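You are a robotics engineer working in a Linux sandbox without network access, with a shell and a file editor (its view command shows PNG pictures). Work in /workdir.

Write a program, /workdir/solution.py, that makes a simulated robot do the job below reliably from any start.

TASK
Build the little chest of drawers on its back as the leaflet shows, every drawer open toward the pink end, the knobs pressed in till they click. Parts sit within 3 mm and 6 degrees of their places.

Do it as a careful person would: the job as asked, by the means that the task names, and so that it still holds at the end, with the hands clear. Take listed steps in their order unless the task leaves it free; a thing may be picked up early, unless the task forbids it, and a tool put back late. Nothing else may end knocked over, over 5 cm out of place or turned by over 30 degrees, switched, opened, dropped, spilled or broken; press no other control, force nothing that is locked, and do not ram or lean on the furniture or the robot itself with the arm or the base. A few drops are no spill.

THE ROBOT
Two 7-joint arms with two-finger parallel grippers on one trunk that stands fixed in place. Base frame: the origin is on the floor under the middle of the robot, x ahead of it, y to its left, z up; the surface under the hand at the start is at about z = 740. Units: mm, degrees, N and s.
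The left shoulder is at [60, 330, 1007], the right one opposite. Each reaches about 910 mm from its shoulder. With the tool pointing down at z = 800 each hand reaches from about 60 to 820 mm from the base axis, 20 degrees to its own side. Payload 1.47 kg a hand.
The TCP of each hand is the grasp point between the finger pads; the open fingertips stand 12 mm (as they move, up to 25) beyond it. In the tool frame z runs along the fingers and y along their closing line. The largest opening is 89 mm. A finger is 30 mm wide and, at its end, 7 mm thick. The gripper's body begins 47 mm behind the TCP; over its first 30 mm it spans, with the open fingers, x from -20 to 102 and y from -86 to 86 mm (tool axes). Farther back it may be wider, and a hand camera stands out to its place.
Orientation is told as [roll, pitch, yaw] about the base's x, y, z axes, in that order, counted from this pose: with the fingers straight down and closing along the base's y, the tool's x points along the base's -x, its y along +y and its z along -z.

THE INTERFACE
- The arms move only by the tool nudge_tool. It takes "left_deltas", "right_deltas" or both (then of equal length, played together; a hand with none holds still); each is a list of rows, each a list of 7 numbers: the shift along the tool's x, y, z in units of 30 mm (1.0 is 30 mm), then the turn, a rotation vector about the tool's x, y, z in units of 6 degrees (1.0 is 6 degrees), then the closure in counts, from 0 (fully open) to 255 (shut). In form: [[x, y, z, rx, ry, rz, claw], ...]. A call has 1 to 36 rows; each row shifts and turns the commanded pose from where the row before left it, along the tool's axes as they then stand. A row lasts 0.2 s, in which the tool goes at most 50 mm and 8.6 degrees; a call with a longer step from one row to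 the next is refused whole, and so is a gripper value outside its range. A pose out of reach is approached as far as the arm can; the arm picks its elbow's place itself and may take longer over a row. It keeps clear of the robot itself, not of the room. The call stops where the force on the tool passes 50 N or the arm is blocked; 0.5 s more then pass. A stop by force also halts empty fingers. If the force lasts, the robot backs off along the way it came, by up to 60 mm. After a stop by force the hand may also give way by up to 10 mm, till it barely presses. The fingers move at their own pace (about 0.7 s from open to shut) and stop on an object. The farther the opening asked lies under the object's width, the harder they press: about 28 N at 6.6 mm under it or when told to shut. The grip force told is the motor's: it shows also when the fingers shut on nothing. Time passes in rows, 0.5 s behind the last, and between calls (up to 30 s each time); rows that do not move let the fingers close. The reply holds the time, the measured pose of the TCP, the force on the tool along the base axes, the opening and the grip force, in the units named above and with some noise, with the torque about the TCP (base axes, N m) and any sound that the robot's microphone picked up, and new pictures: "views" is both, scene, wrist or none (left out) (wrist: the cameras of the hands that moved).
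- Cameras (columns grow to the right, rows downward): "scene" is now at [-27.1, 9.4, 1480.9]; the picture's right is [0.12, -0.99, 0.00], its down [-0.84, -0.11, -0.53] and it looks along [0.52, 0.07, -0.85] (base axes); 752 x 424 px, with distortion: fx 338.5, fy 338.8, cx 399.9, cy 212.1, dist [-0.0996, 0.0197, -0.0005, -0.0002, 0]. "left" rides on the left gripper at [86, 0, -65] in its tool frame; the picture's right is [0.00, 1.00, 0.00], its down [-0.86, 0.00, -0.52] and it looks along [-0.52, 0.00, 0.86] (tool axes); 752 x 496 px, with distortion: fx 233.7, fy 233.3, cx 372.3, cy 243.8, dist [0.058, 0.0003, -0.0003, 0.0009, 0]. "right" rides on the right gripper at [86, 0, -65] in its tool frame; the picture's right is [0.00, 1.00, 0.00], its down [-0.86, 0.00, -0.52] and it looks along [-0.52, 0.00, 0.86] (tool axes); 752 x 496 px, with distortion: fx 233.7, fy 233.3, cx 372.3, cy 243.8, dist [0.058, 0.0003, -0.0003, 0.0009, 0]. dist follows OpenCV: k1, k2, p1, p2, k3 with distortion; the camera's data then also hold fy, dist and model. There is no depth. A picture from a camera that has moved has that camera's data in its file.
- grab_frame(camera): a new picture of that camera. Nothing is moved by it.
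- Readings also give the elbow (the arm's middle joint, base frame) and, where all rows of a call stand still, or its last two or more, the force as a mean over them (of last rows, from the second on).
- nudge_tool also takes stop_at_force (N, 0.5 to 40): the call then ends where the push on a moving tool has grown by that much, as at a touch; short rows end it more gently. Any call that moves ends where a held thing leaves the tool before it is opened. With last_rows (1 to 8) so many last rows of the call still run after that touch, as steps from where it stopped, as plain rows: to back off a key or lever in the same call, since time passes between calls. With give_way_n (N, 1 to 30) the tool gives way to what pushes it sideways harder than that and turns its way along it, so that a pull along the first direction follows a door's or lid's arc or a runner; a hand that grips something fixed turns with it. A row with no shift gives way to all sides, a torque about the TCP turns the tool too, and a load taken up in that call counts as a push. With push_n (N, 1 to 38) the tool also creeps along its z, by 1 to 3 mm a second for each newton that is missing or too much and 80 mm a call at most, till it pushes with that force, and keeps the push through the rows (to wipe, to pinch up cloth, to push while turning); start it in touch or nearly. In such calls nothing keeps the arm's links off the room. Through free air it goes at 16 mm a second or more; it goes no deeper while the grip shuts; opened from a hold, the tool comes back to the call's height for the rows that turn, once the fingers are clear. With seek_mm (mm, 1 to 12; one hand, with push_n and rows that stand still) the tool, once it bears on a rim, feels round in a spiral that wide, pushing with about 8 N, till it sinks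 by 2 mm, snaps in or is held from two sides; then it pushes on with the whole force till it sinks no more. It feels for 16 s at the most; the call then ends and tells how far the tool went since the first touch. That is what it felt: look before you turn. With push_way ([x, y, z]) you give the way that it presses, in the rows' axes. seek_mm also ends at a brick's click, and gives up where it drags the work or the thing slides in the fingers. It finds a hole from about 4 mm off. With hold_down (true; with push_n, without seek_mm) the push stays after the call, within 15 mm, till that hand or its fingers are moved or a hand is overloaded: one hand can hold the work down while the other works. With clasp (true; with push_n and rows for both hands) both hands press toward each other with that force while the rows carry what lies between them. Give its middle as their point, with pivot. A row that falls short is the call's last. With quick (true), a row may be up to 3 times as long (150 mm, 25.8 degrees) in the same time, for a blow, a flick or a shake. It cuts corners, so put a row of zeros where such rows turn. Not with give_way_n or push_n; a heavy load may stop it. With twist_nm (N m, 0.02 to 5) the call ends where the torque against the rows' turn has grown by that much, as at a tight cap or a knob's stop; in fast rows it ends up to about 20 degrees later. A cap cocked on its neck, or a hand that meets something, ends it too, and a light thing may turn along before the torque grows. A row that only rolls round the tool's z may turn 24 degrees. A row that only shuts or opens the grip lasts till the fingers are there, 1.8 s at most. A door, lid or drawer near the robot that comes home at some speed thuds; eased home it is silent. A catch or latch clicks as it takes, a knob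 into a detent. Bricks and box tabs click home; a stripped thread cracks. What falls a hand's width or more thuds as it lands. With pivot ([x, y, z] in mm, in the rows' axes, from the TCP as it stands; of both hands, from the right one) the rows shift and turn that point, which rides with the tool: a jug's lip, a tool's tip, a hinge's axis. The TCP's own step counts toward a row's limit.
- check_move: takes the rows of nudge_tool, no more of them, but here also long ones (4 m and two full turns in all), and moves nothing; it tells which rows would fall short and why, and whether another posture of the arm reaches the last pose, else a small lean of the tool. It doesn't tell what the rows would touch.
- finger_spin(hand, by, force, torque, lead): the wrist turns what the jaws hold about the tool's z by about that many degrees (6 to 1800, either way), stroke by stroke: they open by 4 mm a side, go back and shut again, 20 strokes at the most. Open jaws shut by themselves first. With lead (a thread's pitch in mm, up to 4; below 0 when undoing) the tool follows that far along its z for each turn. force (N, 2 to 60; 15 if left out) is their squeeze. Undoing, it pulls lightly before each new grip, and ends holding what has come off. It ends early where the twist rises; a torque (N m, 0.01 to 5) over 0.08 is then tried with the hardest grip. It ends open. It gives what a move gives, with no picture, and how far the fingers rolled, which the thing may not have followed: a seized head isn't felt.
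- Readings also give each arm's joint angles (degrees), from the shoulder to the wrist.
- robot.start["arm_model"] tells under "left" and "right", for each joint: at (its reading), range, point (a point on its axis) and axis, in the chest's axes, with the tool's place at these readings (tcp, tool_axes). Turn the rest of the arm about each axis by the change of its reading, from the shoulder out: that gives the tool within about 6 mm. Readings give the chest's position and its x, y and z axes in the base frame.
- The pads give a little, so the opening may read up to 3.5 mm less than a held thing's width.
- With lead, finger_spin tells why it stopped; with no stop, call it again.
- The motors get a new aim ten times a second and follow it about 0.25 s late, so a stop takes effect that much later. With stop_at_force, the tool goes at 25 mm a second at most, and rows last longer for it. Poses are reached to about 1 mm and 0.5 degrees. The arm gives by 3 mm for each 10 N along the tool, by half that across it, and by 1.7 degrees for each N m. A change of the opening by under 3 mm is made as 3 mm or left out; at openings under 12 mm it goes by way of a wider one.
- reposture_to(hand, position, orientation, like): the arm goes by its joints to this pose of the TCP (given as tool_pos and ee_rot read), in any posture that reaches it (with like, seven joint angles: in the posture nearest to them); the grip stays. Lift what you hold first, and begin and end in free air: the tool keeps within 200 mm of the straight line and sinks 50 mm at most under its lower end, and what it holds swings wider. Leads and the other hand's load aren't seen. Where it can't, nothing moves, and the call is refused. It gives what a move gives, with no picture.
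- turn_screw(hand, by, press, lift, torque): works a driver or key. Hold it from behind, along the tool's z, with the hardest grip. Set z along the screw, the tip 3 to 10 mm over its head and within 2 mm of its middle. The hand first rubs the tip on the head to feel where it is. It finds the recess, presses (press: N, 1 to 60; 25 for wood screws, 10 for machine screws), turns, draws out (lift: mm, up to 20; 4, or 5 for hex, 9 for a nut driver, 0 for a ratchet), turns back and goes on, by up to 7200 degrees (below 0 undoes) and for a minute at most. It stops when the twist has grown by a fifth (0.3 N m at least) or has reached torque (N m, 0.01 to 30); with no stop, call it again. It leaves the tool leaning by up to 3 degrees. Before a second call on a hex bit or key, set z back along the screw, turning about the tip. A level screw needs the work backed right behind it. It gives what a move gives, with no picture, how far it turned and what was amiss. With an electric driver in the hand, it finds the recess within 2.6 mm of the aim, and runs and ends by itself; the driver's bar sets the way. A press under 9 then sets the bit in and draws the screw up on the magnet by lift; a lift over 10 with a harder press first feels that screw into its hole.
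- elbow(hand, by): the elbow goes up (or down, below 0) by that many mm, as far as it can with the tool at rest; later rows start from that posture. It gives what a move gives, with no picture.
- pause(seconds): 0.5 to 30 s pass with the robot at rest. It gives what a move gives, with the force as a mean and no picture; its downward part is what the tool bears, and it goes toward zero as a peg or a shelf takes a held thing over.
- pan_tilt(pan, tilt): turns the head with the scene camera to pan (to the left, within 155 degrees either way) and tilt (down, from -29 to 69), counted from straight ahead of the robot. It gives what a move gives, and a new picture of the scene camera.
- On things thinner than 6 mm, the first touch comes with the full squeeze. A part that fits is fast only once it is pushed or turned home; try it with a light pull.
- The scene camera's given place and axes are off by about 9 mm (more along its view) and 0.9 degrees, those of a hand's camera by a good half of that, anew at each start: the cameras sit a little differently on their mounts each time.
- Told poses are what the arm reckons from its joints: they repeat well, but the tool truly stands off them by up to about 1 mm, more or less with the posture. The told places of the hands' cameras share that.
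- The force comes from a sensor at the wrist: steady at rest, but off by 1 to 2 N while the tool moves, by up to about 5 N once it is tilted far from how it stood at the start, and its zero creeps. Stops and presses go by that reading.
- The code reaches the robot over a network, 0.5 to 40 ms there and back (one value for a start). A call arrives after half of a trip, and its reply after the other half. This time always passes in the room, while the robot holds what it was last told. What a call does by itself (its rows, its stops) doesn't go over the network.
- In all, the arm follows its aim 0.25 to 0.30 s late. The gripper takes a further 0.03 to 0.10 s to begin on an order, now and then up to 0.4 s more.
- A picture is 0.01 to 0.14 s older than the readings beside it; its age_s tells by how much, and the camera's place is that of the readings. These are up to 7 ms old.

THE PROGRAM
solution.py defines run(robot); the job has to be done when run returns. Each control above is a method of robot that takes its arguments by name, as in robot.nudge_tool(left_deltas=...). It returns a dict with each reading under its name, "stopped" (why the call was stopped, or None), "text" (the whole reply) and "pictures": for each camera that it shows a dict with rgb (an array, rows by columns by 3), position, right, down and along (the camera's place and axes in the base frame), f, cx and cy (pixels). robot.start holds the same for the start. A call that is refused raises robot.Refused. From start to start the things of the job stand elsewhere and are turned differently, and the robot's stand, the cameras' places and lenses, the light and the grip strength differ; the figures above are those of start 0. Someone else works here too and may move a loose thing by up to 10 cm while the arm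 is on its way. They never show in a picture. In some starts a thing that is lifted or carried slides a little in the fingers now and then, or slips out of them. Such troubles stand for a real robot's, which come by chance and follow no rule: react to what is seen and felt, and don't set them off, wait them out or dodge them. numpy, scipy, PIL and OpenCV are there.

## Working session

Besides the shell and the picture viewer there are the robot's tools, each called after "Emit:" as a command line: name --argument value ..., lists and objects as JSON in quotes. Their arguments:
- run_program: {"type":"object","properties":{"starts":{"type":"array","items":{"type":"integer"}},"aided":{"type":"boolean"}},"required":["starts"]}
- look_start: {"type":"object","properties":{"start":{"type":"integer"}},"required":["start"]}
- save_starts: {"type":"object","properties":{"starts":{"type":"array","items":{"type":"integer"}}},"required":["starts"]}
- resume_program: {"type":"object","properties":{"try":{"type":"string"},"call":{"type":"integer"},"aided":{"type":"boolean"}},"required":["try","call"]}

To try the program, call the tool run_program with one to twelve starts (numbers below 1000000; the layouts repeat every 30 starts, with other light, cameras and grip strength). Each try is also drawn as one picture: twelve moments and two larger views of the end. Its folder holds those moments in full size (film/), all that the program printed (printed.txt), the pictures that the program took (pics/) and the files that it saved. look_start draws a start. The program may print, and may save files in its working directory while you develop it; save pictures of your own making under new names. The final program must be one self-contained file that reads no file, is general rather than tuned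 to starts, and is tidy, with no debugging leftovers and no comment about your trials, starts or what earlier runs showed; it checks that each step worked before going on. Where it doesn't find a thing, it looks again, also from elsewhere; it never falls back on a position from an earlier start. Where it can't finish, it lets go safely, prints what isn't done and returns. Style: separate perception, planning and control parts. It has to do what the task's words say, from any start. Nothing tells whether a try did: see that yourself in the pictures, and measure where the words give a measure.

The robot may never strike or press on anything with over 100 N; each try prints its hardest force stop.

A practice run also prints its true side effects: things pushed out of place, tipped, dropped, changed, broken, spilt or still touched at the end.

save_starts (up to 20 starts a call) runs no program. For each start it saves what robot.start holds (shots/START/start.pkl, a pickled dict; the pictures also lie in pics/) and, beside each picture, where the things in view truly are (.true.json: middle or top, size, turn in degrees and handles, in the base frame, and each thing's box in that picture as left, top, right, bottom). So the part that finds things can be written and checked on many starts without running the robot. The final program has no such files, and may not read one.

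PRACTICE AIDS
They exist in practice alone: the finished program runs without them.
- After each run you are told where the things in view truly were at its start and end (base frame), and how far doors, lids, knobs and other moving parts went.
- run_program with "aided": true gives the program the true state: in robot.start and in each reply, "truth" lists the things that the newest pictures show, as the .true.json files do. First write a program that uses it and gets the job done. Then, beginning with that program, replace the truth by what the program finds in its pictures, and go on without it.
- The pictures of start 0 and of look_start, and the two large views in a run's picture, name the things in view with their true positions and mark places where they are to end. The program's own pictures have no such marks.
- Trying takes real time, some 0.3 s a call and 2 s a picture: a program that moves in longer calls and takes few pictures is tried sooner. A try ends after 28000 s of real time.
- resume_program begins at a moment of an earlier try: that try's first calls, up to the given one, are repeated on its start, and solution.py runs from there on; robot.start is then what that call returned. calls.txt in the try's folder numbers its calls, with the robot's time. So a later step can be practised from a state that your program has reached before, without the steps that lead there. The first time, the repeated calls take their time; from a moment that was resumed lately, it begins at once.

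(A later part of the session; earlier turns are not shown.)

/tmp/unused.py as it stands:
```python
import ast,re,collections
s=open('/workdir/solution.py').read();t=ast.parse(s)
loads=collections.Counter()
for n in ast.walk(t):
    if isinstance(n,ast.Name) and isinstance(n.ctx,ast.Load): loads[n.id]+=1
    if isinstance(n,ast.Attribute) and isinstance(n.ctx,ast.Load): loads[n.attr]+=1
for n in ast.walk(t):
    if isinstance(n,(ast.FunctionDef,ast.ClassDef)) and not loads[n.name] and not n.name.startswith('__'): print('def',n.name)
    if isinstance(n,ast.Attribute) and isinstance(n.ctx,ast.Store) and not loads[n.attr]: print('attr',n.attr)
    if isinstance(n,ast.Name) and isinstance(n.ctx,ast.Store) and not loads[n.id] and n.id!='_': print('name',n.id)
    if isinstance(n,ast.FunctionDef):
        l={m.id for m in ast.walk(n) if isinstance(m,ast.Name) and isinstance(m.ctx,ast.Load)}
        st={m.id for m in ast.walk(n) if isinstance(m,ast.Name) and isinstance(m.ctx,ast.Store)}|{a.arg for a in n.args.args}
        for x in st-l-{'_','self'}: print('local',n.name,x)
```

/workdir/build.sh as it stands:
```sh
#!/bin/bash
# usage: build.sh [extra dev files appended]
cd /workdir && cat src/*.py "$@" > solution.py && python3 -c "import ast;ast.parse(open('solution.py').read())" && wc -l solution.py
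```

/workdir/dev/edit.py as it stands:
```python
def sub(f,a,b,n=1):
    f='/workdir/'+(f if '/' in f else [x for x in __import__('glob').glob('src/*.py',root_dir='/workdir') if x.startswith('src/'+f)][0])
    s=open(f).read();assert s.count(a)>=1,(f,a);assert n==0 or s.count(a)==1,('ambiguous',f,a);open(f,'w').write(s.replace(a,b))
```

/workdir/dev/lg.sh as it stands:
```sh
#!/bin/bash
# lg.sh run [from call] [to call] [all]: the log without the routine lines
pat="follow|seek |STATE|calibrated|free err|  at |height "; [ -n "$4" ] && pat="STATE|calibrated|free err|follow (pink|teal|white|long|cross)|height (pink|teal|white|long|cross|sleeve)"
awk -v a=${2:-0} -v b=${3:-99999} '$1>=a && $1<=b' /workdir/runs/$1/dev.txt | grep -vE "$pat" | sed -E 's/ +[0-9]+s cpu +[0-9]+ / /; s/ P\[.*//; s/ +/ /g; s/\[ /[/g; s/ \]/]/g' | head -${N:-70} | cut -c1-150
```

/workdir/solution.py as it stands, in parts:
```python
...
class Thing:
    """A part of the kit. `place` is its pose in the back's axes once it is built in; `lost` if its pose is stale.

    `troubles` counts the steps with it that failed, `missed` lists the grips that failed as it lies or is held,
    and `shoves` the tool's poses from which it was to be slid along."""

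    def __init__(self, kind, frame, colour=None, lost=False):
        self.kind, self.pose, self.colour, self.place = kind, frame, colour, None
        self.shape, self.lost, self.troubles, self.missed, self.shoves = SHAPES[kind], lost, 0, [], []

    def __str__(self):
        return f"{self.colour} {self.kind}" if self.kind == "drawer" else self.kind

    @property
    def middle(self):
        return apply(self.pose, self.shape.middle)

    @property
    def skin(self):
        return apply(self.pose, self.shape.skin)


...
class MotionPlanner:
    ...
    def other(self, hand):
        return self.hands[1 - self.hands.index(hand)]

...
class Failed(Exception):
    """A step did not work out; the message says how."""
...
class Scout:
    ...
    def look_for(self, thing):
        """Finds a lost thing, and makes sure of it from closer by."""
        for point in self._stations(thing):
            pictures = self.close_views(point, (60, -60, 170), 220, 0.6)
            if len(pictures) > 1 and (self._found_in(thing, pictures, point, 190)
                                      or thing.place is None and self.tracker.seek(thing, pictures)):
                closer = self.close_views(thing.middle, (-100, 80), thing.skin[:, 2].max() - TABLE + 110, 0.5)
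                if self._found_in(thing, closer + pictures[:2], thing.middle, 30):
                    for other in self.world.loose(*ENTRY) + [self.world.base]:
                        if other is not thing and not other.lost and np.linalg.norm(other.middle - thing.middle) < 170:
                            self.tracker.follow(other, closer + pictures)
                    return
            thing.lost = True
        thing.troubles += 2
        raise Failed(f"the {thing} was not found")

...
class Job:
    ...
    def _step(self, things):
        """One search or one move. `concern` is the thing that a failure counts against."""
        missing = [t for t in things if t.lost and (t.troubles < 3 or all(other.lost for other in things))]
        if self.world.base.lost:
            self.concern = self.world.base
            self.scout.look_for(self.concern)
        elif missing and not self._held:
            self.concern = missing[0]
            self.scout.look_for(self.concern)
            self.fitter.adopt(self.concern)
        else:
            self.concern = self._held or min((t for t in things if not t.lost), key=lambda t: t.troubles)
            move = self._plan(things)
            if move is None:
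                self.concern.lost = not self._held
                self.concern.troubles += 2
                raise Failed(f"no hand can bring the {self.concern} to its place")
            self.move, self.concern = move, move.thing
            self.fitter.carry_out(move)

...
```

```bash
cd /workdir; grep -h "FAILED\|PLAN\|anyhow\|STOP" runs/081_start199/dev/txt runs/081_start199/dev.txt 2>/dev/null | awk '$1>395' | cut -c1-175 | head -40; echo; for k in sleeve back drawer "long divider" "cross divider" knob; do echo "$k: $(grep -h "follow.* $k \(True\|False\)" runs/0[5-8]*/dev.txt | grep -o "$k True m[0-9.]*" | sed 's/.* m//' | sort -n | awk '{a[NR]=$1} END{print NR, a[1],a[2],a[3],a[int(NR/100)+1],a[int(NR/20)+1],a[int(NR/2)]}') false: $(grep -h "follow.* $k False" runs/0[5-8]*/dev.txt | wc -l)"; done; grep -B3 "FAILED the white" runs/081_start205/dev.txt | cut -c1-170
```

```text
 420  757s cpu 117 p98  STOP nudge_tool stopped in row 3 (left hand): it sank and bears again, or is held from two sides; the commanded pose is now the measured one
 423  761s cpu 132 p98  PLAN set down knob [637.48  58.66 747.  ] right g82 c15.8 spot [ 385. -165.  747.]
 437  800s cpu 132 p100 STOP nudge_tool stopped in row 4 (right hand): the held thing left the tool; the commanded pose is now the measured one
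 437  800s cpu 132 p100 FAILED the right hand was stopped: stopped in row 4 (right hand): the held thing left the tool; the commanded pose is now the measured one
 452  826s cpu 138 p103 anyhow knob True [644.28 125.46 751.  ] up[-0.  0. -1.] terr [-21.72   3.46   4.  ] 131.5 P[101, 102, 103] near[637.  58. 856.] [0.55, 0.65, -0.65, 0.1
 459  845s cpu 143 p105 anyhow knob True [644.47 125.3  751.  ] up[ 0. -0. -1.] terr [-21.53   3.3    4.  ] 131.5 P[104, 105, 101, 102] near[644. 125. 751.] [0.5, 0.71, -0.67,
 459  845s cpu 164 p105 PLAN drag knob [644.47 125.3  751.  ] left g- c19.4 spot [647.26  85.4  744.5 ]
 474  897s cpu 169 p108 anyhow knob True [647.68  90.46 751.  ] up[-0.  0. -1.] terr [-18.32 -31.54   4.  ] 131.5 P[106, 107, 108] near[647.  85. 751.] [0.36, 0.72, 0.14, 0.24
 481  916s cpu 175 p110 anyhow knob True [647.56  90.24 751.  ] up[ 0.  0. -1.] terr [-18.44 -31.76   4.  ] 131.5 P[109, 110, 106, 107] near[648.  90. 751.] [0.51, 0.73, -0.04
 481  916s cpu 179 p110 PLAN set down knob [647.56  90.24 751.  ] right g80 c13.0 spot [ 385. -165.  752.]
 502  959s cpu 187 p113 PLAN set down knob [690.42  85.08 747.  ] left g8 c7.7 spot [ 385. -165.  747.]
 524  999s cpu 194 p117 PLAN build in knob [ 379.5 -163.3  747. ] left g0 c0.1 place [ 29.5 -43. ] -105
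 532 1017s cpu 194 p119 FAILED the fingers met something on their way round the knob
 547 1042s cpu 199 p122 anyhow knob True [ 379.5 -163.6  747. ] up[ 1. -0.  0.] terr [-0.5  0.4  0. ] 87.0 P[120, 121, 122] near[ 380. -164.  747.] [0.61, 0.46, 0.6, 0.5, 0.06
 554 1060s cpu 203 p124 anyhow knob True [ 398.6  -170.26  747.  ] up[1. 0. 0.] terr [18.6  -6.26  0.  ] 140.0 P[123, 124, 120, 121] near[ 380. -164.  747.] [0.54, 0.54, 0.67,
 554 1060s cpu 209 p124 PLAN build in knob [ 398.6  -170.26  747.  ] left g0 c0.3 place [ 29.5 -43. ] -105
 562 1081s cpu 210 p126 FAILED the fingers met something on their way round the knob
 566 1086s cpu 220 p126 PLAN set down knob [583.8  53.  747. ] left g44 c12.3 spot [ 385. -165.  747.]
 588 1128s cpu 227 p130 PLAN build in knob [ 380.4 -164.3  747. ] left g0 c0.1 place [ 29.5 -43. ] -105
 594 1144s cpu 227 p132 FAILED the knob does not lie as expected
 606 1166s cpu 231 p135 anyhow knob True [ 399.08 -170.74  747.  ] up[1. 0. 0.] terr [18.08 -6.74  0.  ] 140.0 P[133, 134, 135] near[ 377. -170.  747.] [0.49, 0.53, 0.59, 0.48
 613 1184s cpu 236 p137 anyhow knob True [ 399.38 -171.04  747.  ] up[1. 0. 0.] terr [18.38 -7.04  0.  ] 138.0 P[136, 137, 133, 134] near[ 399. -171.  747.] [0.46, 0.52, 0.65,
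 613 1184s cpu 242 p137 PLAN build in knob [ 399.38 -171.04  747.  ] left g0 c0.4 place [ 29.5 -43. ] -105
 619 1204s cpu 242 p139 FAILED the knob does not lie as expected
 621 1207s cpu 250 p139 PLAN set down knob [665.92 122.3  747.  ] left g10 c10.4 spot [ 385. -165.  747.]
 653 1266s cpu 255 p146 anyhow knob True [ 370.96 -164.78  747.  ] up[1. 0. 0.] terr [-0.04  1.22  0.  ] 93.0 P[144, 145, 146] near[ 391. -165.  755.] [0.42, 0.5, 0.66, 0.5, 0
 660 1284s cpu 259 p148 anyhow knob True [ 371.26 -165.66  747.  ] up[1. 0. 0.] terr [0.26 0.34 0.  ] 91.0 P[147, 148, 144, 145] near[ 371. -165.  747.] [0.35, 0.48, 0.72, 0.5
 668 1300s cpu 264 p151 anyhow knob True [ 391.54 -172.68  747.  ] up[1. 0. 0.] terr [-0.46  0.32  0.  ] 93.0 P[149, 150, 151] near[ 385. -158.  747.] [0.63, 0.53, 0.42, 0.48,
 675 1319s cpu 269 p153 anyhow knob True [ 392.28 -172.92  747.  ] up[ 1. -0.  0.] terr [0.28 0.08 0.  ] 91.0 P[152, 153, 149, 150] near[ 392. -173.  747.] [0.36, 0.5, -0.08, 
 675 1319s cpu 275 p153 PLAN build in knob [ 392.28 -172.92  747.  ] left g0 c3.7 place [ 29.5 -43. ] -105
 695 1361s cpu 276 p157 STOP nudge_tool stopped in row 3 (left hand): it sank and bears again, or is held from two sides; the commanded pose is now the measured one
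 698 1364s cpu 281 p157 PLAN build in knob [ 371.26 -165.36  747.  ] left g0 c2.4 place [29.5 43. ] 135
 722 1410s cpu 283 p162 STOP nudge_tool stopped in row 3 (left hand): it sank and bears again, or is held from two sides; the commanded pose is now the measured one
 735 1431s cpu 287 p165 anyhow knob True [ 595.48 -173.8   747.  ] up[1. 0. 0.] terr [-0.52  1.2   0.  ] 90.0 P[163, 164, 165] near[ 399. -171.  747.] [0.64, 0.53, 0.1, 0.09, 
 742 1449s cpu 291 p167 anyhow knob True [ 595.78 -174.1   747.  ] up[1. 0. 0.] terr [-0.22  0.9   0.  ] 90.0 P[166, 167, 163, 164] near[ 595. -174.  747.] [0.76, 0.63, 0.3, 0
 742 1449s cpu 294 p167 PLAN build in knob [ 595.78 -174.1   747.  ] right g0 c0.0 place [-29.5   0. ] 150
 761 1486s cpu 295 p171 STOP nudge_tool stopped in row 3 (right hand): it sank and bears again, or is held from two sides; the commanded pose is now the measured one
 774 1507s cpu 298 p174 anyhow knob True [ 404.96 -218.96  747.  ] up[1. 0. 0.] terr [-121.04 -352.96  -61.  ] 89.0 P[172, 173, 174] near[ 392. -163.  747.] [0.64, 0.53, -1.0,
 781 1524s cpu 303 p176 anyhow knob True [ 404.79 -219.4   747.  ] up[ 1. -0.  0.] terr [-121.21 -353.4   -61.  ] 91.0 P[175, 176, 172, 173] near[ 405. -219.  747.] [0.71, 0.5
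 781 1524s cpu 304 p176 PLAN build in knob [ 404.79 -219.4   747.  ] right g0 c3.2 place [-29.5  43. ] 165

sleeve: 1730 0.48 0.49 0.49 0.54 0.63 0.85 false: 5
back: 129 0.51 0.56 0.56 0.56 0.62 0.87 false: 1
drawer: 553 0.43 0.45 0.45 0.51 0.56 0.80 false: 5
long divider: 108 0.47 0.52 0.54 0.52 0.58 0.85 false: 0
cross divider: 221 0.33 0.42 0.48 0.48 0.58 0.85 false: 6
knob: 677 0.51 0.60 0.60 0.62 0.67 0.80 false: 6
 261  493s cpu  98 p66  PLAN build in white drawer [ 340.89 -126.31  770.  ] left g0 c0.0 place [29.5  0. ] 0
 264  503s cpu  99 p66    at left [ 341. -126.  867.] q[  56.   19.    2.  110.   -1.   51. -134.]
 266  506s cpu  99 p67  follow white drawer False m0.08 d0.0/0.0 terr [-37.11 -92.31   0.  ] -1.3 
 266  506s cpu  99 p67  FAILED the white drawer does not lie as expected
```

```bash
cd /workdir && N=40 dev/lg.sh 081_start199 481 562 all | cut -c1-165; python3 dev/pv.py 081_start199 113,117,119,123,124,126 2 250,170,500,360
```

```text
 481 p110 follow sleeve True m0.86 d0.1/0.1 terr [-0.95 0.04 -0.07] 0.2 
 481 p110 anyhow knob True [647.56 90.24 751.] up[0. 0. -1.] terr [-18.44 -31.76 4.] 131.5
 481 p110 follow knob True m0.77 d0.2/2.0 terr [-0.58 0.08 0.] 2.0 
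 481 p110 follow knob True m0.76 d0.3/0.0 terr [-0.2 -0. 0.] 0.0 
 481 p110 follow knob True m0.75 d0.4/0.0 terr [-0.08 0.3 0.] 0.0 
 481 p110 follow sleeve True m0.90 d0.1/0.0 terr [-1. 0.09 -0.07] 0.2 
 481 p110 PLAN set down knob [647.56 90.24 751.] right g80 c13.0 spot [385. -165. 752.]
 484 p110 at right [648. 42. 814.] q[23. 46. 1. 84. 56. 47. -106.]
 486 p111 follow knob True m0.70 d1.3/0.0 terr [-17.54 -30.86 4.] 131.5 
 488 p112 follow knob True m0.72 d1.1/0.0 terr [-16.94 -31.76 4.] 131.5 
 491 p112 shut 14.1 g16.7
 495 p112 at right [404. -165. 805.] q[22. 14. -1. 127. 10. 61. 15.]
 496 p113 held1 knob d[-1.15 0. 0.49 0. -0. -0.] terr [-194.14 -217.5 43.27] 98.1
 502 p113 PLAN set down knob [690.42 85.08 747.] left g8 c7.7 spot [385. -165. 747.]
 506 p113 at left [700. 86. 826.] q[6. 58. 29. 57. -25. 72. -141.]
 508 p114 follow knob True m0.85 d0.5/2.0 terr [-0.58 -0.22 0.] 0.0 
 510 p115 follow knob True m0.80 d0.3/0.0 terr [-0.28 -0.22 0.] 0.0 
 513 p115 shut 14.1 g17.1
 516 p115 at left [385. -165. 802.] q[57. 34. -1. 98. 4. 47. -82.]
 517 p116 held1 knob d[0.53 0.17 0.02 -0. -0. 0.] terr [-0.66 0.58 -0.39] 85.2
 519 p116 guard 5 stop err[-0.04 -0.1 5.8 -0.14 0. -0.2] F[-0.2 -0.2 -0.3]
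 520 p116 guard 3 stop err[0.26 -0.3 13.6 -0.14 0. -0.2] F[-0.2 -0.1 0.1]
 524 p117 follow knob True m0.77 d6.7/4.0 terr [-0.5 0.7 0.] 89.0 
 524 p117 PLAN build in knob [379.5 -163.3 747.] left g0 c0.1 place [29.5 -43.] -105
 526 p117 at left [396. -144. 827.] q[54. 29. -2. 101. 10. 48. 95.]
 528 p118 follow knob True m0.78 d0.6/0.0 terr [-0.5 0.1 0.] 89.0 
 530 p119 follow knob True m0.78 d0.0/0.0 terr [-0.5 0.1 0.] 89.0 
 532 p119 guard 4 stop err[1.15 0.01 9.06 -0. -0. 0.1] F[0. -0.2 0.8]
 532 p119 FAILED the fingers met something on their way round the knob
 547 p122 anyhow knob True [379.5 -163.6 747.] up[1. -0. 0.] terr [-0.5 0.4 0.] 87.0
 554 p124 anyhow knob True [398.6 -170.26 747.] up[1. 0. 0.] terr [18.6 -6.26 0.] 140.0
 554 p124 PLAN build in knob [398.6 -170.26 747.] left g0 c0.3 place [29.5 -43.] -105
 556 p124 at left [374. -170. 827.] q[60. 30. -0. 101. -8. 46. -115.]
 558 p125 follow knob True m0.76 d0.3/0.0 terr [18.9 -6.26 0.] 140.0 
 560 p126 follow knob True m0.74 d0.3/0.0 terr [18.9 -6.56 0.] 140.0 
 562 p126 guard 4 stop err[-0.2 -0.64 10.26 0.1 0. 0.11] F[0. -0.4 0.3]
 562 p126 FAILED the fingers met something on their way round the knob
```

View /workdir/v/a.png

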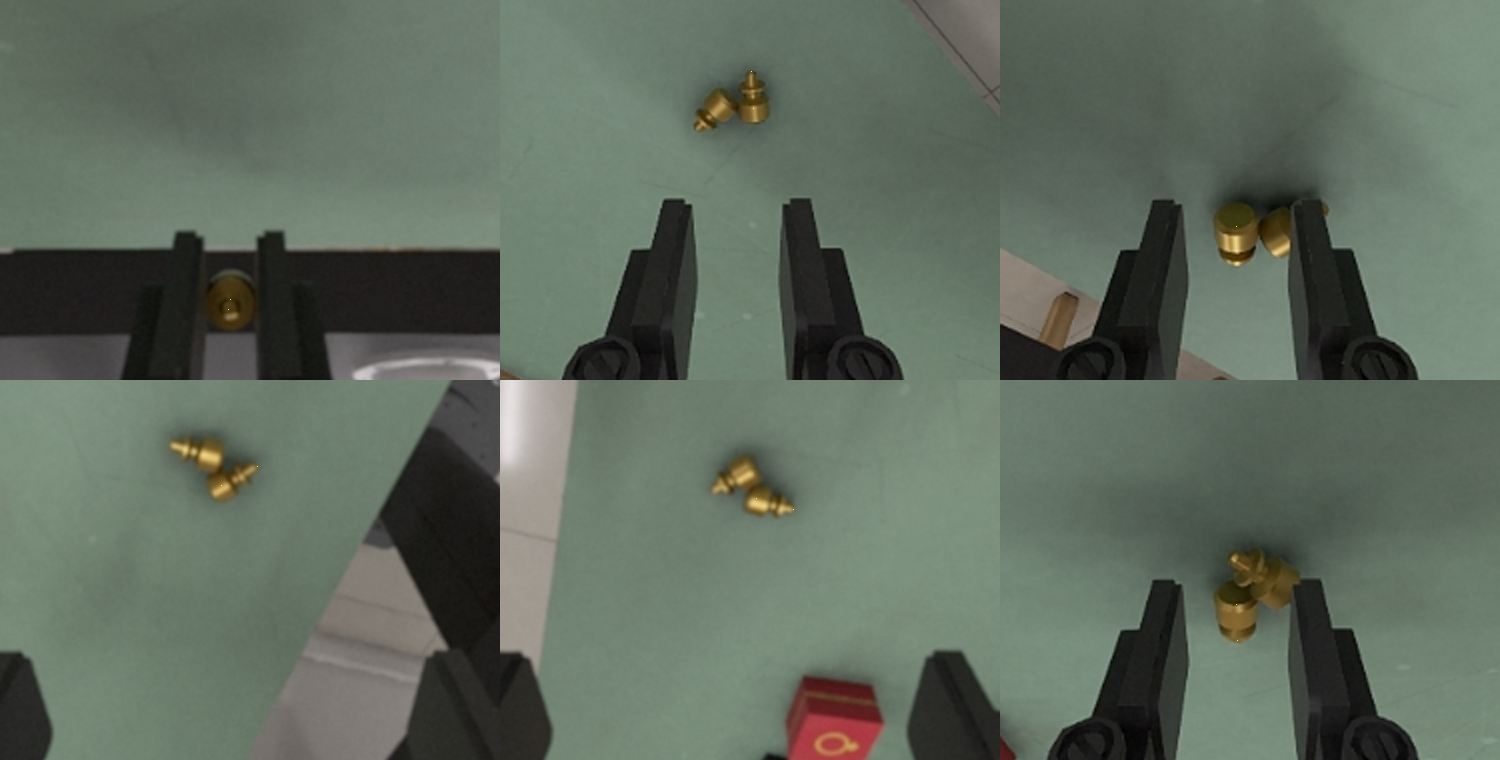

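```bash
cd /workdir && python3 - <<'E'
exec(open('/workdir/dev/edit.py').read())
sub('25','''    and `shoves` the tool's poses from which it was to be slid along."""
''','''    and `shoves` the tool's poses from which it was to be slid along. It is `elusive` if its last search failed."""
''')
sub('25','''        self.kind, self.pose, self.colour, self.place = kind, frame, colour, None
''','''        self.kind, self.pose, self.colour, self.place, self.elusive = kind, frame, colour, None, False
''')
sub('90','(t.troubles < 3 or all(other.lost for other in things))]','(not t.elusive or all(other.lost for other in things))]')
sub('90','self.concern = missing[0]','self.concern = min(missing, key=lambda t: t.elusive)')
sub('80','''        """Finds a lost thing, and makes sure of it from closer by."""
''','''        """Finds a lost thing, and makes sure of it from closer by."""
        thing.elusive = False
''')
sub('80','''        thing.troubles += 2
        raise Failed(f"the {thing} was not found")''','''        thing.elusive = True
        thing.troubles += 2
        raise Failed(f"the {thing} was not found")''')
E
./build.sh && python3 /tmp/unused.py; awk 'length>120' solution.py; grep -n "open(\|pickle\|truth" solution.py; python3 -m pyflakes solution.py 2>&1 | head; md5sum solution.py; cp solution.py dev/solution_final_e.py; rm -rf dev/src_final_e; cp -r src dev/src_final_e; df -h /workdir | tail -1
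```

```text
3196 solution.py
def run
python3.13: No module named pyflakes
c9a53fb5ec4386e4492695235eb8e2fb  solution.py
/dev/vda        252G   15G   67G  19% /
```

Emit:
run_program --starts '[206,207,208,210,211,212]'

```text
start 206: the program ran to its end; ended at 1094 s after 659 calls; force stops 0; side effects: none; picture: runs/082_start206/film.png
truly, at the start (base frame, mm): gold chest back middle [493.0, 113.0, 748.0], turned 120.0 degrees; blue chest sleeve middle [390.0, 307.0, 770.0], turned -110.0 degrees; two-slot divider middle [539.0, 300.0, 776.0], turned -90.0 degrees; one-slot divider middle [576.0, 300.0, 776.0], turned -90.0 degrees; one-slot divider middle [612.0, 300.0, 776.0], turned -90.0 degrees; pink little drawer middle [356.0, -1.0, 770.0], turned 85.0 degrees; pink little drawer middle [447.0, -50.0, 770.0], turned -94.0 degrees; white little drawer middle [384.0, -136.0, 770.0], turned -43.0 degrees; white little drawer middle [458.0, -146.0, 770.0], turned -97.0 degrees; teal little drawer middle [350.0, -236.0, 770.0], turned 161.0 degrees; teal little drawer middle [462.0, -226.0, 770.0], turned -70.0 degrees; drawer knob middle [650.0, -285.0, 747.0], turned -63.0 degrees; drawer knob middle [543.0, -121.0, 747.0], turned 132.0 degrees; drawer knob middle [637.0, 19.0, 747.0], turned -102.0 degrees; drawer knob middle [505.0, -76.0, 747.0], turned -40.0 degrees; drawer knob middle [717.0, -228.0, 747.0], turned 74.0 degrees
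truly, at the end (base frame, mm): gold chest back middle [495.0, 115.0, 748.0], turned 120.0 degrees; blue chest sleeve middle [495.0, 115.0, 773.0], turned -60.0 degrees; two-slot divider middle [496.0, 115.0, 773.0], turned 30.0 degrees; one-slot divider middle [514.0, 126.0, 773.0], turned -60.0 degrees; one-slot divider middle [477.0, 105.0, 773.0], turned 119.0 degrees; pink little drawer middle [518.0, 163.0, 773.0], turned 120.0 degrees; pink little drawer middle [548.0, 111.0, 773.0], turned 120.0 degrees; white little drawer middle [511.0, 90.0, 773.0], turned 119.0 degrees; white little drawer middle [482.0, 141.0, 773.0], turned 120.0 degrees; teal little drawer middle [444.0, 120.0, 773.0], turned 119.0 degrees; teal little drawer middle [474.0, 68.0, 773.0], turned 120.0 degrees; drawer knob middle [444.0, 120.0, 808.0], turned 142.0 degrees; drawer knob middle [511.0, 90.0, 808.0], turned -131.0 degrees; drawer knob middle [474.0, 68.0, 808.0], turned -130.0 degrees; drawer knob middle [518.0, 163.0, 808.0], turned 153.0 degrees; drawer knob middle [482.0, 141.0, 808.0], turned -60.0 degrees
The chest is built.

start 207: the program ran to its end; ended at 1152 s after 637 calls; force stops 0; side effects: none; picture: runs/082_start207/film.png
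truly, at the start (base frame, mm): gold chest back middle [442.0, 102.0, 748.0], turned -91.0 degrees; blue chest sleeve middle [318.0, 256.0, 770.0], turned -90.0 degrees; two-slot divider middle [489.0, 300.0, 776.0], turned -90.0 degrees; one-slot divider middle [526.0, 300.0, 776.0], turned -90.0 degrees; one-slot divider middle [562.0, 300.0, 776.0], turned -90.0 degrees; pink little drawer middle [323.0, 26.0, 770.0], turned -92.0 degrees; pink little drawer middle [415.0, -64.0, 770.0], turned -44.0 degrees; white little drawer middle [321.0, -101.0, 770.0], turned -61.0 degrees; white little drawer middle [419.0, -140.0, 770.0], turned 163.0 degrees; teal little drawer middle [348.0, -257.0, 770.0], turned -111.0 degrees; teal little drawer middle [420.0, -211.0, 770.0], turned -88.0 degrees; drawer knob middle [644.0, -242.0, 747.0], turned 53.0 degrees; drawer knob middle [573.0, 71.0, 747.0], turned 31.0 degrees; drawer knob middle [512.0, -269.0, 747.0], turned -154.0 degrees; drawer knob middle [512.0, -158.0, 747.0], turned 116.0 degrees; drawer knob middle [469.0, -249.0, 747.0], turned 57.0 degrees
truly, at the end (base frame, mm): gold chest back middle [444.0, 104.0, 748.0], turned -91.0 degrees; blue chest sleeve middle [443.0, 103.0, 773.0], turned -90.0 degrees; two-slot divider middle [444.0, 103.0, 773.0], turned 0.0 degrees; one-slot divider middle [422.0, 103.0, 773.0], turned -90.0 degrees; one-slot divider middle [465.0, 103.0, 773.0], turned 90.0 degrees; pink little drawer middle [487.0, 74.0, 773.0], turned 89.0 degrees; pink little drawer middle [487.0, 132.0, 773.0], turned 90.0 degrees; white little drawer middle [444.0, 133.0, 773.0], turned 90.0 degrees; white little drawer middle [444.0, 74.0, 773.0], turned 89.0 degrees; teal little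 drawer middle [400.0, 133.0, 773.0], turned 89.0 degrees; teal little drawer middle [400.0, 74.0, 773.0], turned 90.0 degrees; drawer knob middle [400.0, 74.0, 808.0], turned 124.0 degrees; drawer knob middle [487.0, 132.0, 808.0], turned -91.0 degrees; drawer knob middle [444.0, 133.0, 808.0], turned 134.0 degrees; drawer knob middle [487.0, 74.0, 808.0], turned -87.0 degrees; drawer knob middle [400.0, 133.0, 808.0], turned -7.0 degrees
Setback: the right arm was stopped on its way: stopped (right hand): the held thing left the tool; the commanded pose is now the measured one
Setback: the fingers met something on their way round the knob
The chest is built.

start 208: the program ran to its end; ended at 1242 s after 699 calls; force stops 0; side effects: none; picture: runs/082_start208/film.png
truly, at the start (base frame, mm): gold chest back middle [519.0, 102.0, 748.0], turned -91.0 degrees; blue chest sleeve middle [380.0, 327.0, 770.0], turned 163.0 degrees; two-slot divider middle [539.0, 300.0, 776.0], turned -90.0 degrees; one-slot divider middle [576.0, 300.0, 776.0], turned -90.0 degrees; one-slot divider middle [612.0, 300.0, 776.0], turned -90.0 degrees; pink little drawer middle [360.0, -35.0, 770.0], turned -52.0 degrees; pink little drawer middle [475.0, -45.0, 770.0], turned 45.0 degrees; white little drawer middle [401.0, -181.0, 770.0], turned -107.0 degrees; white little drawer middle [480.0, -143.0, 770.0], turned -92.0 degrees; teal little drawer middle [311.0, -168.0, 770.0], turned 164.0 degrees; teal little drawer middle [534.0, -269.0, 770.0], turned -3.0 degrees; drawer knob middle [637.0, -76.0, 747.0], turned 56.0 degrees; drawer knob middle [585.0, 206.0, 747.0], turned -174.0 degrees; drawer knob middle [492.0, 223.0, 747.0], turned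 -5.0 degrees; drawer knob middle [394.0, 109.0, 747.0], turned -1.0 degrees; drawer knob middle [368.0, -251.0, 747.0], turned -24.0 degrees
truly, at the end (base frame, mm): gold chest back middle [524.0, 105.0, 748.0], turned -92.0 degrees; blue chest sleeve middle [524.0, 105.0, 773.0], turned 88.0 degrees; two-slot divider middle [524.0, 104.0, 773.0], turned 178.0 degrees; one-slot divider middle [502.0, 105.0, 773.0], turned 88.0 degrees; one-slot divider middle [545.0, 103.0, 773.0], turned 88.0 degrees; pink little drawer middle [568.0, 131.0, 773.0], turned 88.0 degrees; pink little drawer middle [565.0, 73.0, 773.0], turned 88.0 degrees; white little drawer middle [524.0, 133.0, 773.0], turned 88.0 degrees; white little drawer middle [524.0, 74.0, 773.0], turned 88.0 degrees; teal little drawer middle [480.0, 76.0, 773.0], turned 89.0 degrees; teal little drawer middle [481.0, 136.0, 773.0], turned 88.0 degrees; drawer knob middle [565.0, 73.0, 808.0], turned -127.0 degrees; drawer knob middle [524.0, 74.0, 808.0], turned -87.0 degrees; drawer knob middle [481.0, 136.0, 808.0], turned 136.0 degrees; drawer knob middle [480.0, 76.0, 808.0], turned 136.0 degrees; drawer knob middle [524.0, 133.0, 808.0], turned 148.0 degrees
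Setback: the fingers met something on their way round the knob
Setback: the knob does not find its hole
The chest is built.

start 210: the program ran to its end; ended at 978 s after 545 calls; force stops 0; side effects: none; picture: runs/082_start210/film.png
truly, at the start (base frame, mm): gold chest back middle [485.0, 115.0, 748.0], turned 147.0 degrees; blue chest sleeve middle [322.0, 336.0, 770.0], turned -142.0 degrees; two-slot divider middle [489.0, 300.0, 776.0], turned -90.0 degrees; one-slot divider middle [526.0, 300.0, 776.0], turned -90.0 degrees; one-slot divider middle [562.0, 300.0, 776.0], turned -90.0 degrees; pink little drawer middle [292.0, -9.0, 770.0], turned -82.0 degrees; pink little drawer middle [409.0, -35.0, 770.0], turned -97.0 degrees; white little drawer middle [340.0, -88.0, 770.0], turned -92.0 degrees; white little drawer middle [432.0, -114.0, 770.0], turned -87.0 degrees; teal little drawer middle [345.0, -237.0, 770.0], turned 164.0 degrees; teal little drawer middle [415.0, -198.0, 770.0], turned -96.0 degrees; drawer knob middle [450.0, -252.0, 747.0], turned 172.0 degrees; drawer knob middle [580.0, -211.0, 747.0], turned 40.0 degrees; drawer knob middle [498.0, -49.0, 747.0], turned -121.0 degrees; drawer knob middle [595.0, -277.0, 747.0], turned 161.0 degrees; drawer knob middle [481.0, -97.0, 747.0], turned 3.0 degrees
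truly, at the end (base frame, mm): gold chest back middle [487.0, 116.0, 748.0], turned 147.0 degrees; blue chest sleeve middle [487.0, 117.0, 773.0], turned -33.0 degrees; two-slot divider middle [487.0, 117.0, 773.0], turned 57.0 degrees; one-slot divider middle [499.0, 135.0, 773.0], turned -33.0 degrees; one-slot divider middle [476.0, 99.0, 773.0], turned -33.0 degrees; pink little drawer middle [535.0, 138.0, 773.0], turned 147.0 degrees; pink little drawer middle [485.0, 169.0, 773.0], turned 148.0 degrees; white little drawer middle [513.0, 101.0, 773.0], turned 148.0 degrees; white little drawer middle [462.0, 133.0, 773.0], turned 147.0 degrees; teal little drawer middle [438.0, 96.0, 773.0], turned 147.0 degrees; teal little drawer middle [490.0, 65.0, 773.0], turned 147.0 degrees; drawer knob middle [485.0, 169.0, 808.0], turned 177.0 degrees; drawer knob middle [438.0, 96.0, 808.0], turned -104.0 degrees; drawer knob middle [490.0, 65.0, 808.0], turned 128.0 degrees; drawer knob middle [535.0, 138.0, 808.0], turned 147.0 degrees; drawer knob middle [513.0, 101.0, 808.0], turned -90.0 degrees
Setback: the knob does not lie as expected
The chest is built.

start 211: the program ran to its end; ended at 1002 s after 569 calls; force stops 0; side effects: none; picture: runs/082_start211/film.png
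truly, at the start (base frame, mm): gold chest back middle [430.0, 156.0, 748.0], turned -86.0 degrees; blue chest sleeve middle [401.0, 349.0, 770.0], turned 172.0 degrees; two-slot divider middle [539.0, 300.0, 776.0], turned -90.0 degrees; one-slot divider middle [576.0, 300.0, 776.0], turned -90.0 degrees; one-slot divider middle [612.0, 300.0, 776.0], turned -90.0 degrees; pink little drawer middle [315.0, 1.0, 770.0], turned -156.0 degrees; pink little drawer middle [421.0, 21.0, 770.0], turned -106.0 degrees; white little drawer middle [344.0, -109.0, 770.0], turned -88.0 degrees; white little drawer middle [434.0, -93.0, 770.0], turned 135.0 degrees; teal little drawer middle [318.0, -200.0, 770.0], turned 155.0 degrees; teal little drawer middle [522.0, -158.0, 770.0], turned -90.0 degrees; drawer knob middle [561.0, -86.0, 747.0], turned 39.0 degrees; drawer knob middle [502.0, -215.0, 747.0], turned -73.0 degrees; drawer knob middle [638.0, 33.0, 747.0], turned -69.0 degrees; drawer knob middle [649.0, -244.0, 747.0], turned -175.0 degrees; drawer knob middle [635.0, 119.0, 747.0], turned 162.0 degrees
truly, at the end (base frame, mm): gold chest back middle [432.0, 156.0, 748.0], turned -86.0 degrees; blue chest sleeve middle [432.0, 156.0, 773.0], turned -86.0 degrees; two-slot divider middle [432.0, 156.0, 773.0], turned 4.0 degrees; one-slot divider middle [411.0, 155.0, 773.0], turned -86.0 degrees; one-slot divider middle [454.0, 158.0, 773.0], turned 94.0 degrees; pink little drawer middle [478.0, 129.0, 773.0], turned 94.0 degrees; pink little drawer middle [473.0, 190.0, 773.0], turned 94.0 degrees; white little drawer middle [430.0, 185.0, 773.0], turned 94.0 degrees; white little drawer middle [434.0, 127.0, 773.0], turned 94.0 degrees; teal little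 drawer middle [386.0, 183.0, 773.0], turned 94.0 degrees; teal little drawer middle [392.0, 124.0, 773.0], turned 94.0 degrees; drawer knob middle [478.0, 129.0, 808.0], turned -87.0 degrees; drawer knob middle [386.0, 183.0, 808.0], turned -160.0 degrees; drawer knob middle [430.0, 185.0, 808.0], turned -86.0 degrees; drawer knob middle [473.0, 190.0, 808.0], turned 39.0 degrees; drawer knob middle [434.0, 127.0, 808.0], turned -104.0 degrees
Setback: the knob does not lie as expected
The chest is built.

start 212: the program ran to its end; ended at 1028 s after 567 calls; force stops 0; side effects: none; picture: runs/082_start212/film.png
truly, at the start (base frame, mm): gold chest back middle [548.0, 158.0, 748.0], turned 17.0 degrees; blue chest sleeve middle [506.0, 391.0, 770.0], turned -142.0 degrees; two-slot divider middle [639.0, 350.0, 776.0], turned -90.0 degrees; one-slot divider middle [676.0, 350.0, 776.0], turned -90.0 degrees; one-slot divider middle [712.0, 350.0, 776.0], turned -90.0 degrees; pink little drawer middle [411.0, 109.0, 770.0], turned -63.0 degrees; pink little drawer middle [567.0, 11.0, 770.0], turned 57.0 degrees; white little drawer middle [412.0, -2.0, 770.0], turned -179.0 degrees; white little drawer middle [524.0, -84.0, 770.0], turned 49.0 degrees; teal little drawer middle [476.0, -208.0, 770.0], turned 96.0 degrees; teal little drawer middle [576.0, -165.0, 770.0], turned -73.0 degrees; drawer knob middle [613.0, -76.0, 747.0], turned 45.0 degrees; drawer knob middle [765.0, -149.0, 747.0], turned -47.0 degrees; drawer knob middle [725.0, -63.0, 747.0], turned 20.0 degrees; drawer knob middle [795.0, -195.0, 747.0], turned 70.0 degrees; drawer knob middle [715.0, -216.0, 747.0], turned -120.0 degrees
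truly, at the end (base frame, mm): gold chest back middle [551.0, 160.0, 748.0], turned 17.0 degrees; blue chest sleeve middle [551.0, 160.0, 773.0], turned -162.0 degrees; two-slot divider middle [551.0, 160.0, 773.0], turned -73.0 degrees; one-slot divider middle [558.0, 139.0, 773.0], turned 17.0 degrees; one-slot divider middle [545.0, 180.0, 773.0], turned 18.0 degrees; pink little drawer middle [592.0, 127.0, 773.0], turned 17.0 degrees; pink little drawer middle [536.0, 111.0, 773.0], turned 18.0 degrees; white little drawer middle [523.0, 151.0, 773.0], turned 18.0 degrees; white little drawer middle [580.0, 169.0, 773.0], turned 17.0 degrees; teal little drawer middle [567.0, 209.0, 773.0], turned 17.0 degrees; teal little drawer middle [510.0, 191.0, 773.0], turned 18.0 degrees; drawer knob middle [592.0, 127.0, 808.0], turned -102.0 degrees; drawer knob middle [523.0, 151.0, 808.0], turned -57.0 degrees; drawer knob middle [567.0, 209.0, 808.0], turned 11.0 degrees; drawer knob middle [580.0, 169.0, 808.0], turned 77.0 degrees; drawer knob middle [510.0, 191.0, 808.0], turned 153.0 degrees
Setback: the right arm was stopped on its way: stopped (right hand): the held thing left the tool; the commanded pose is now the measured one
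The chest is built.
```

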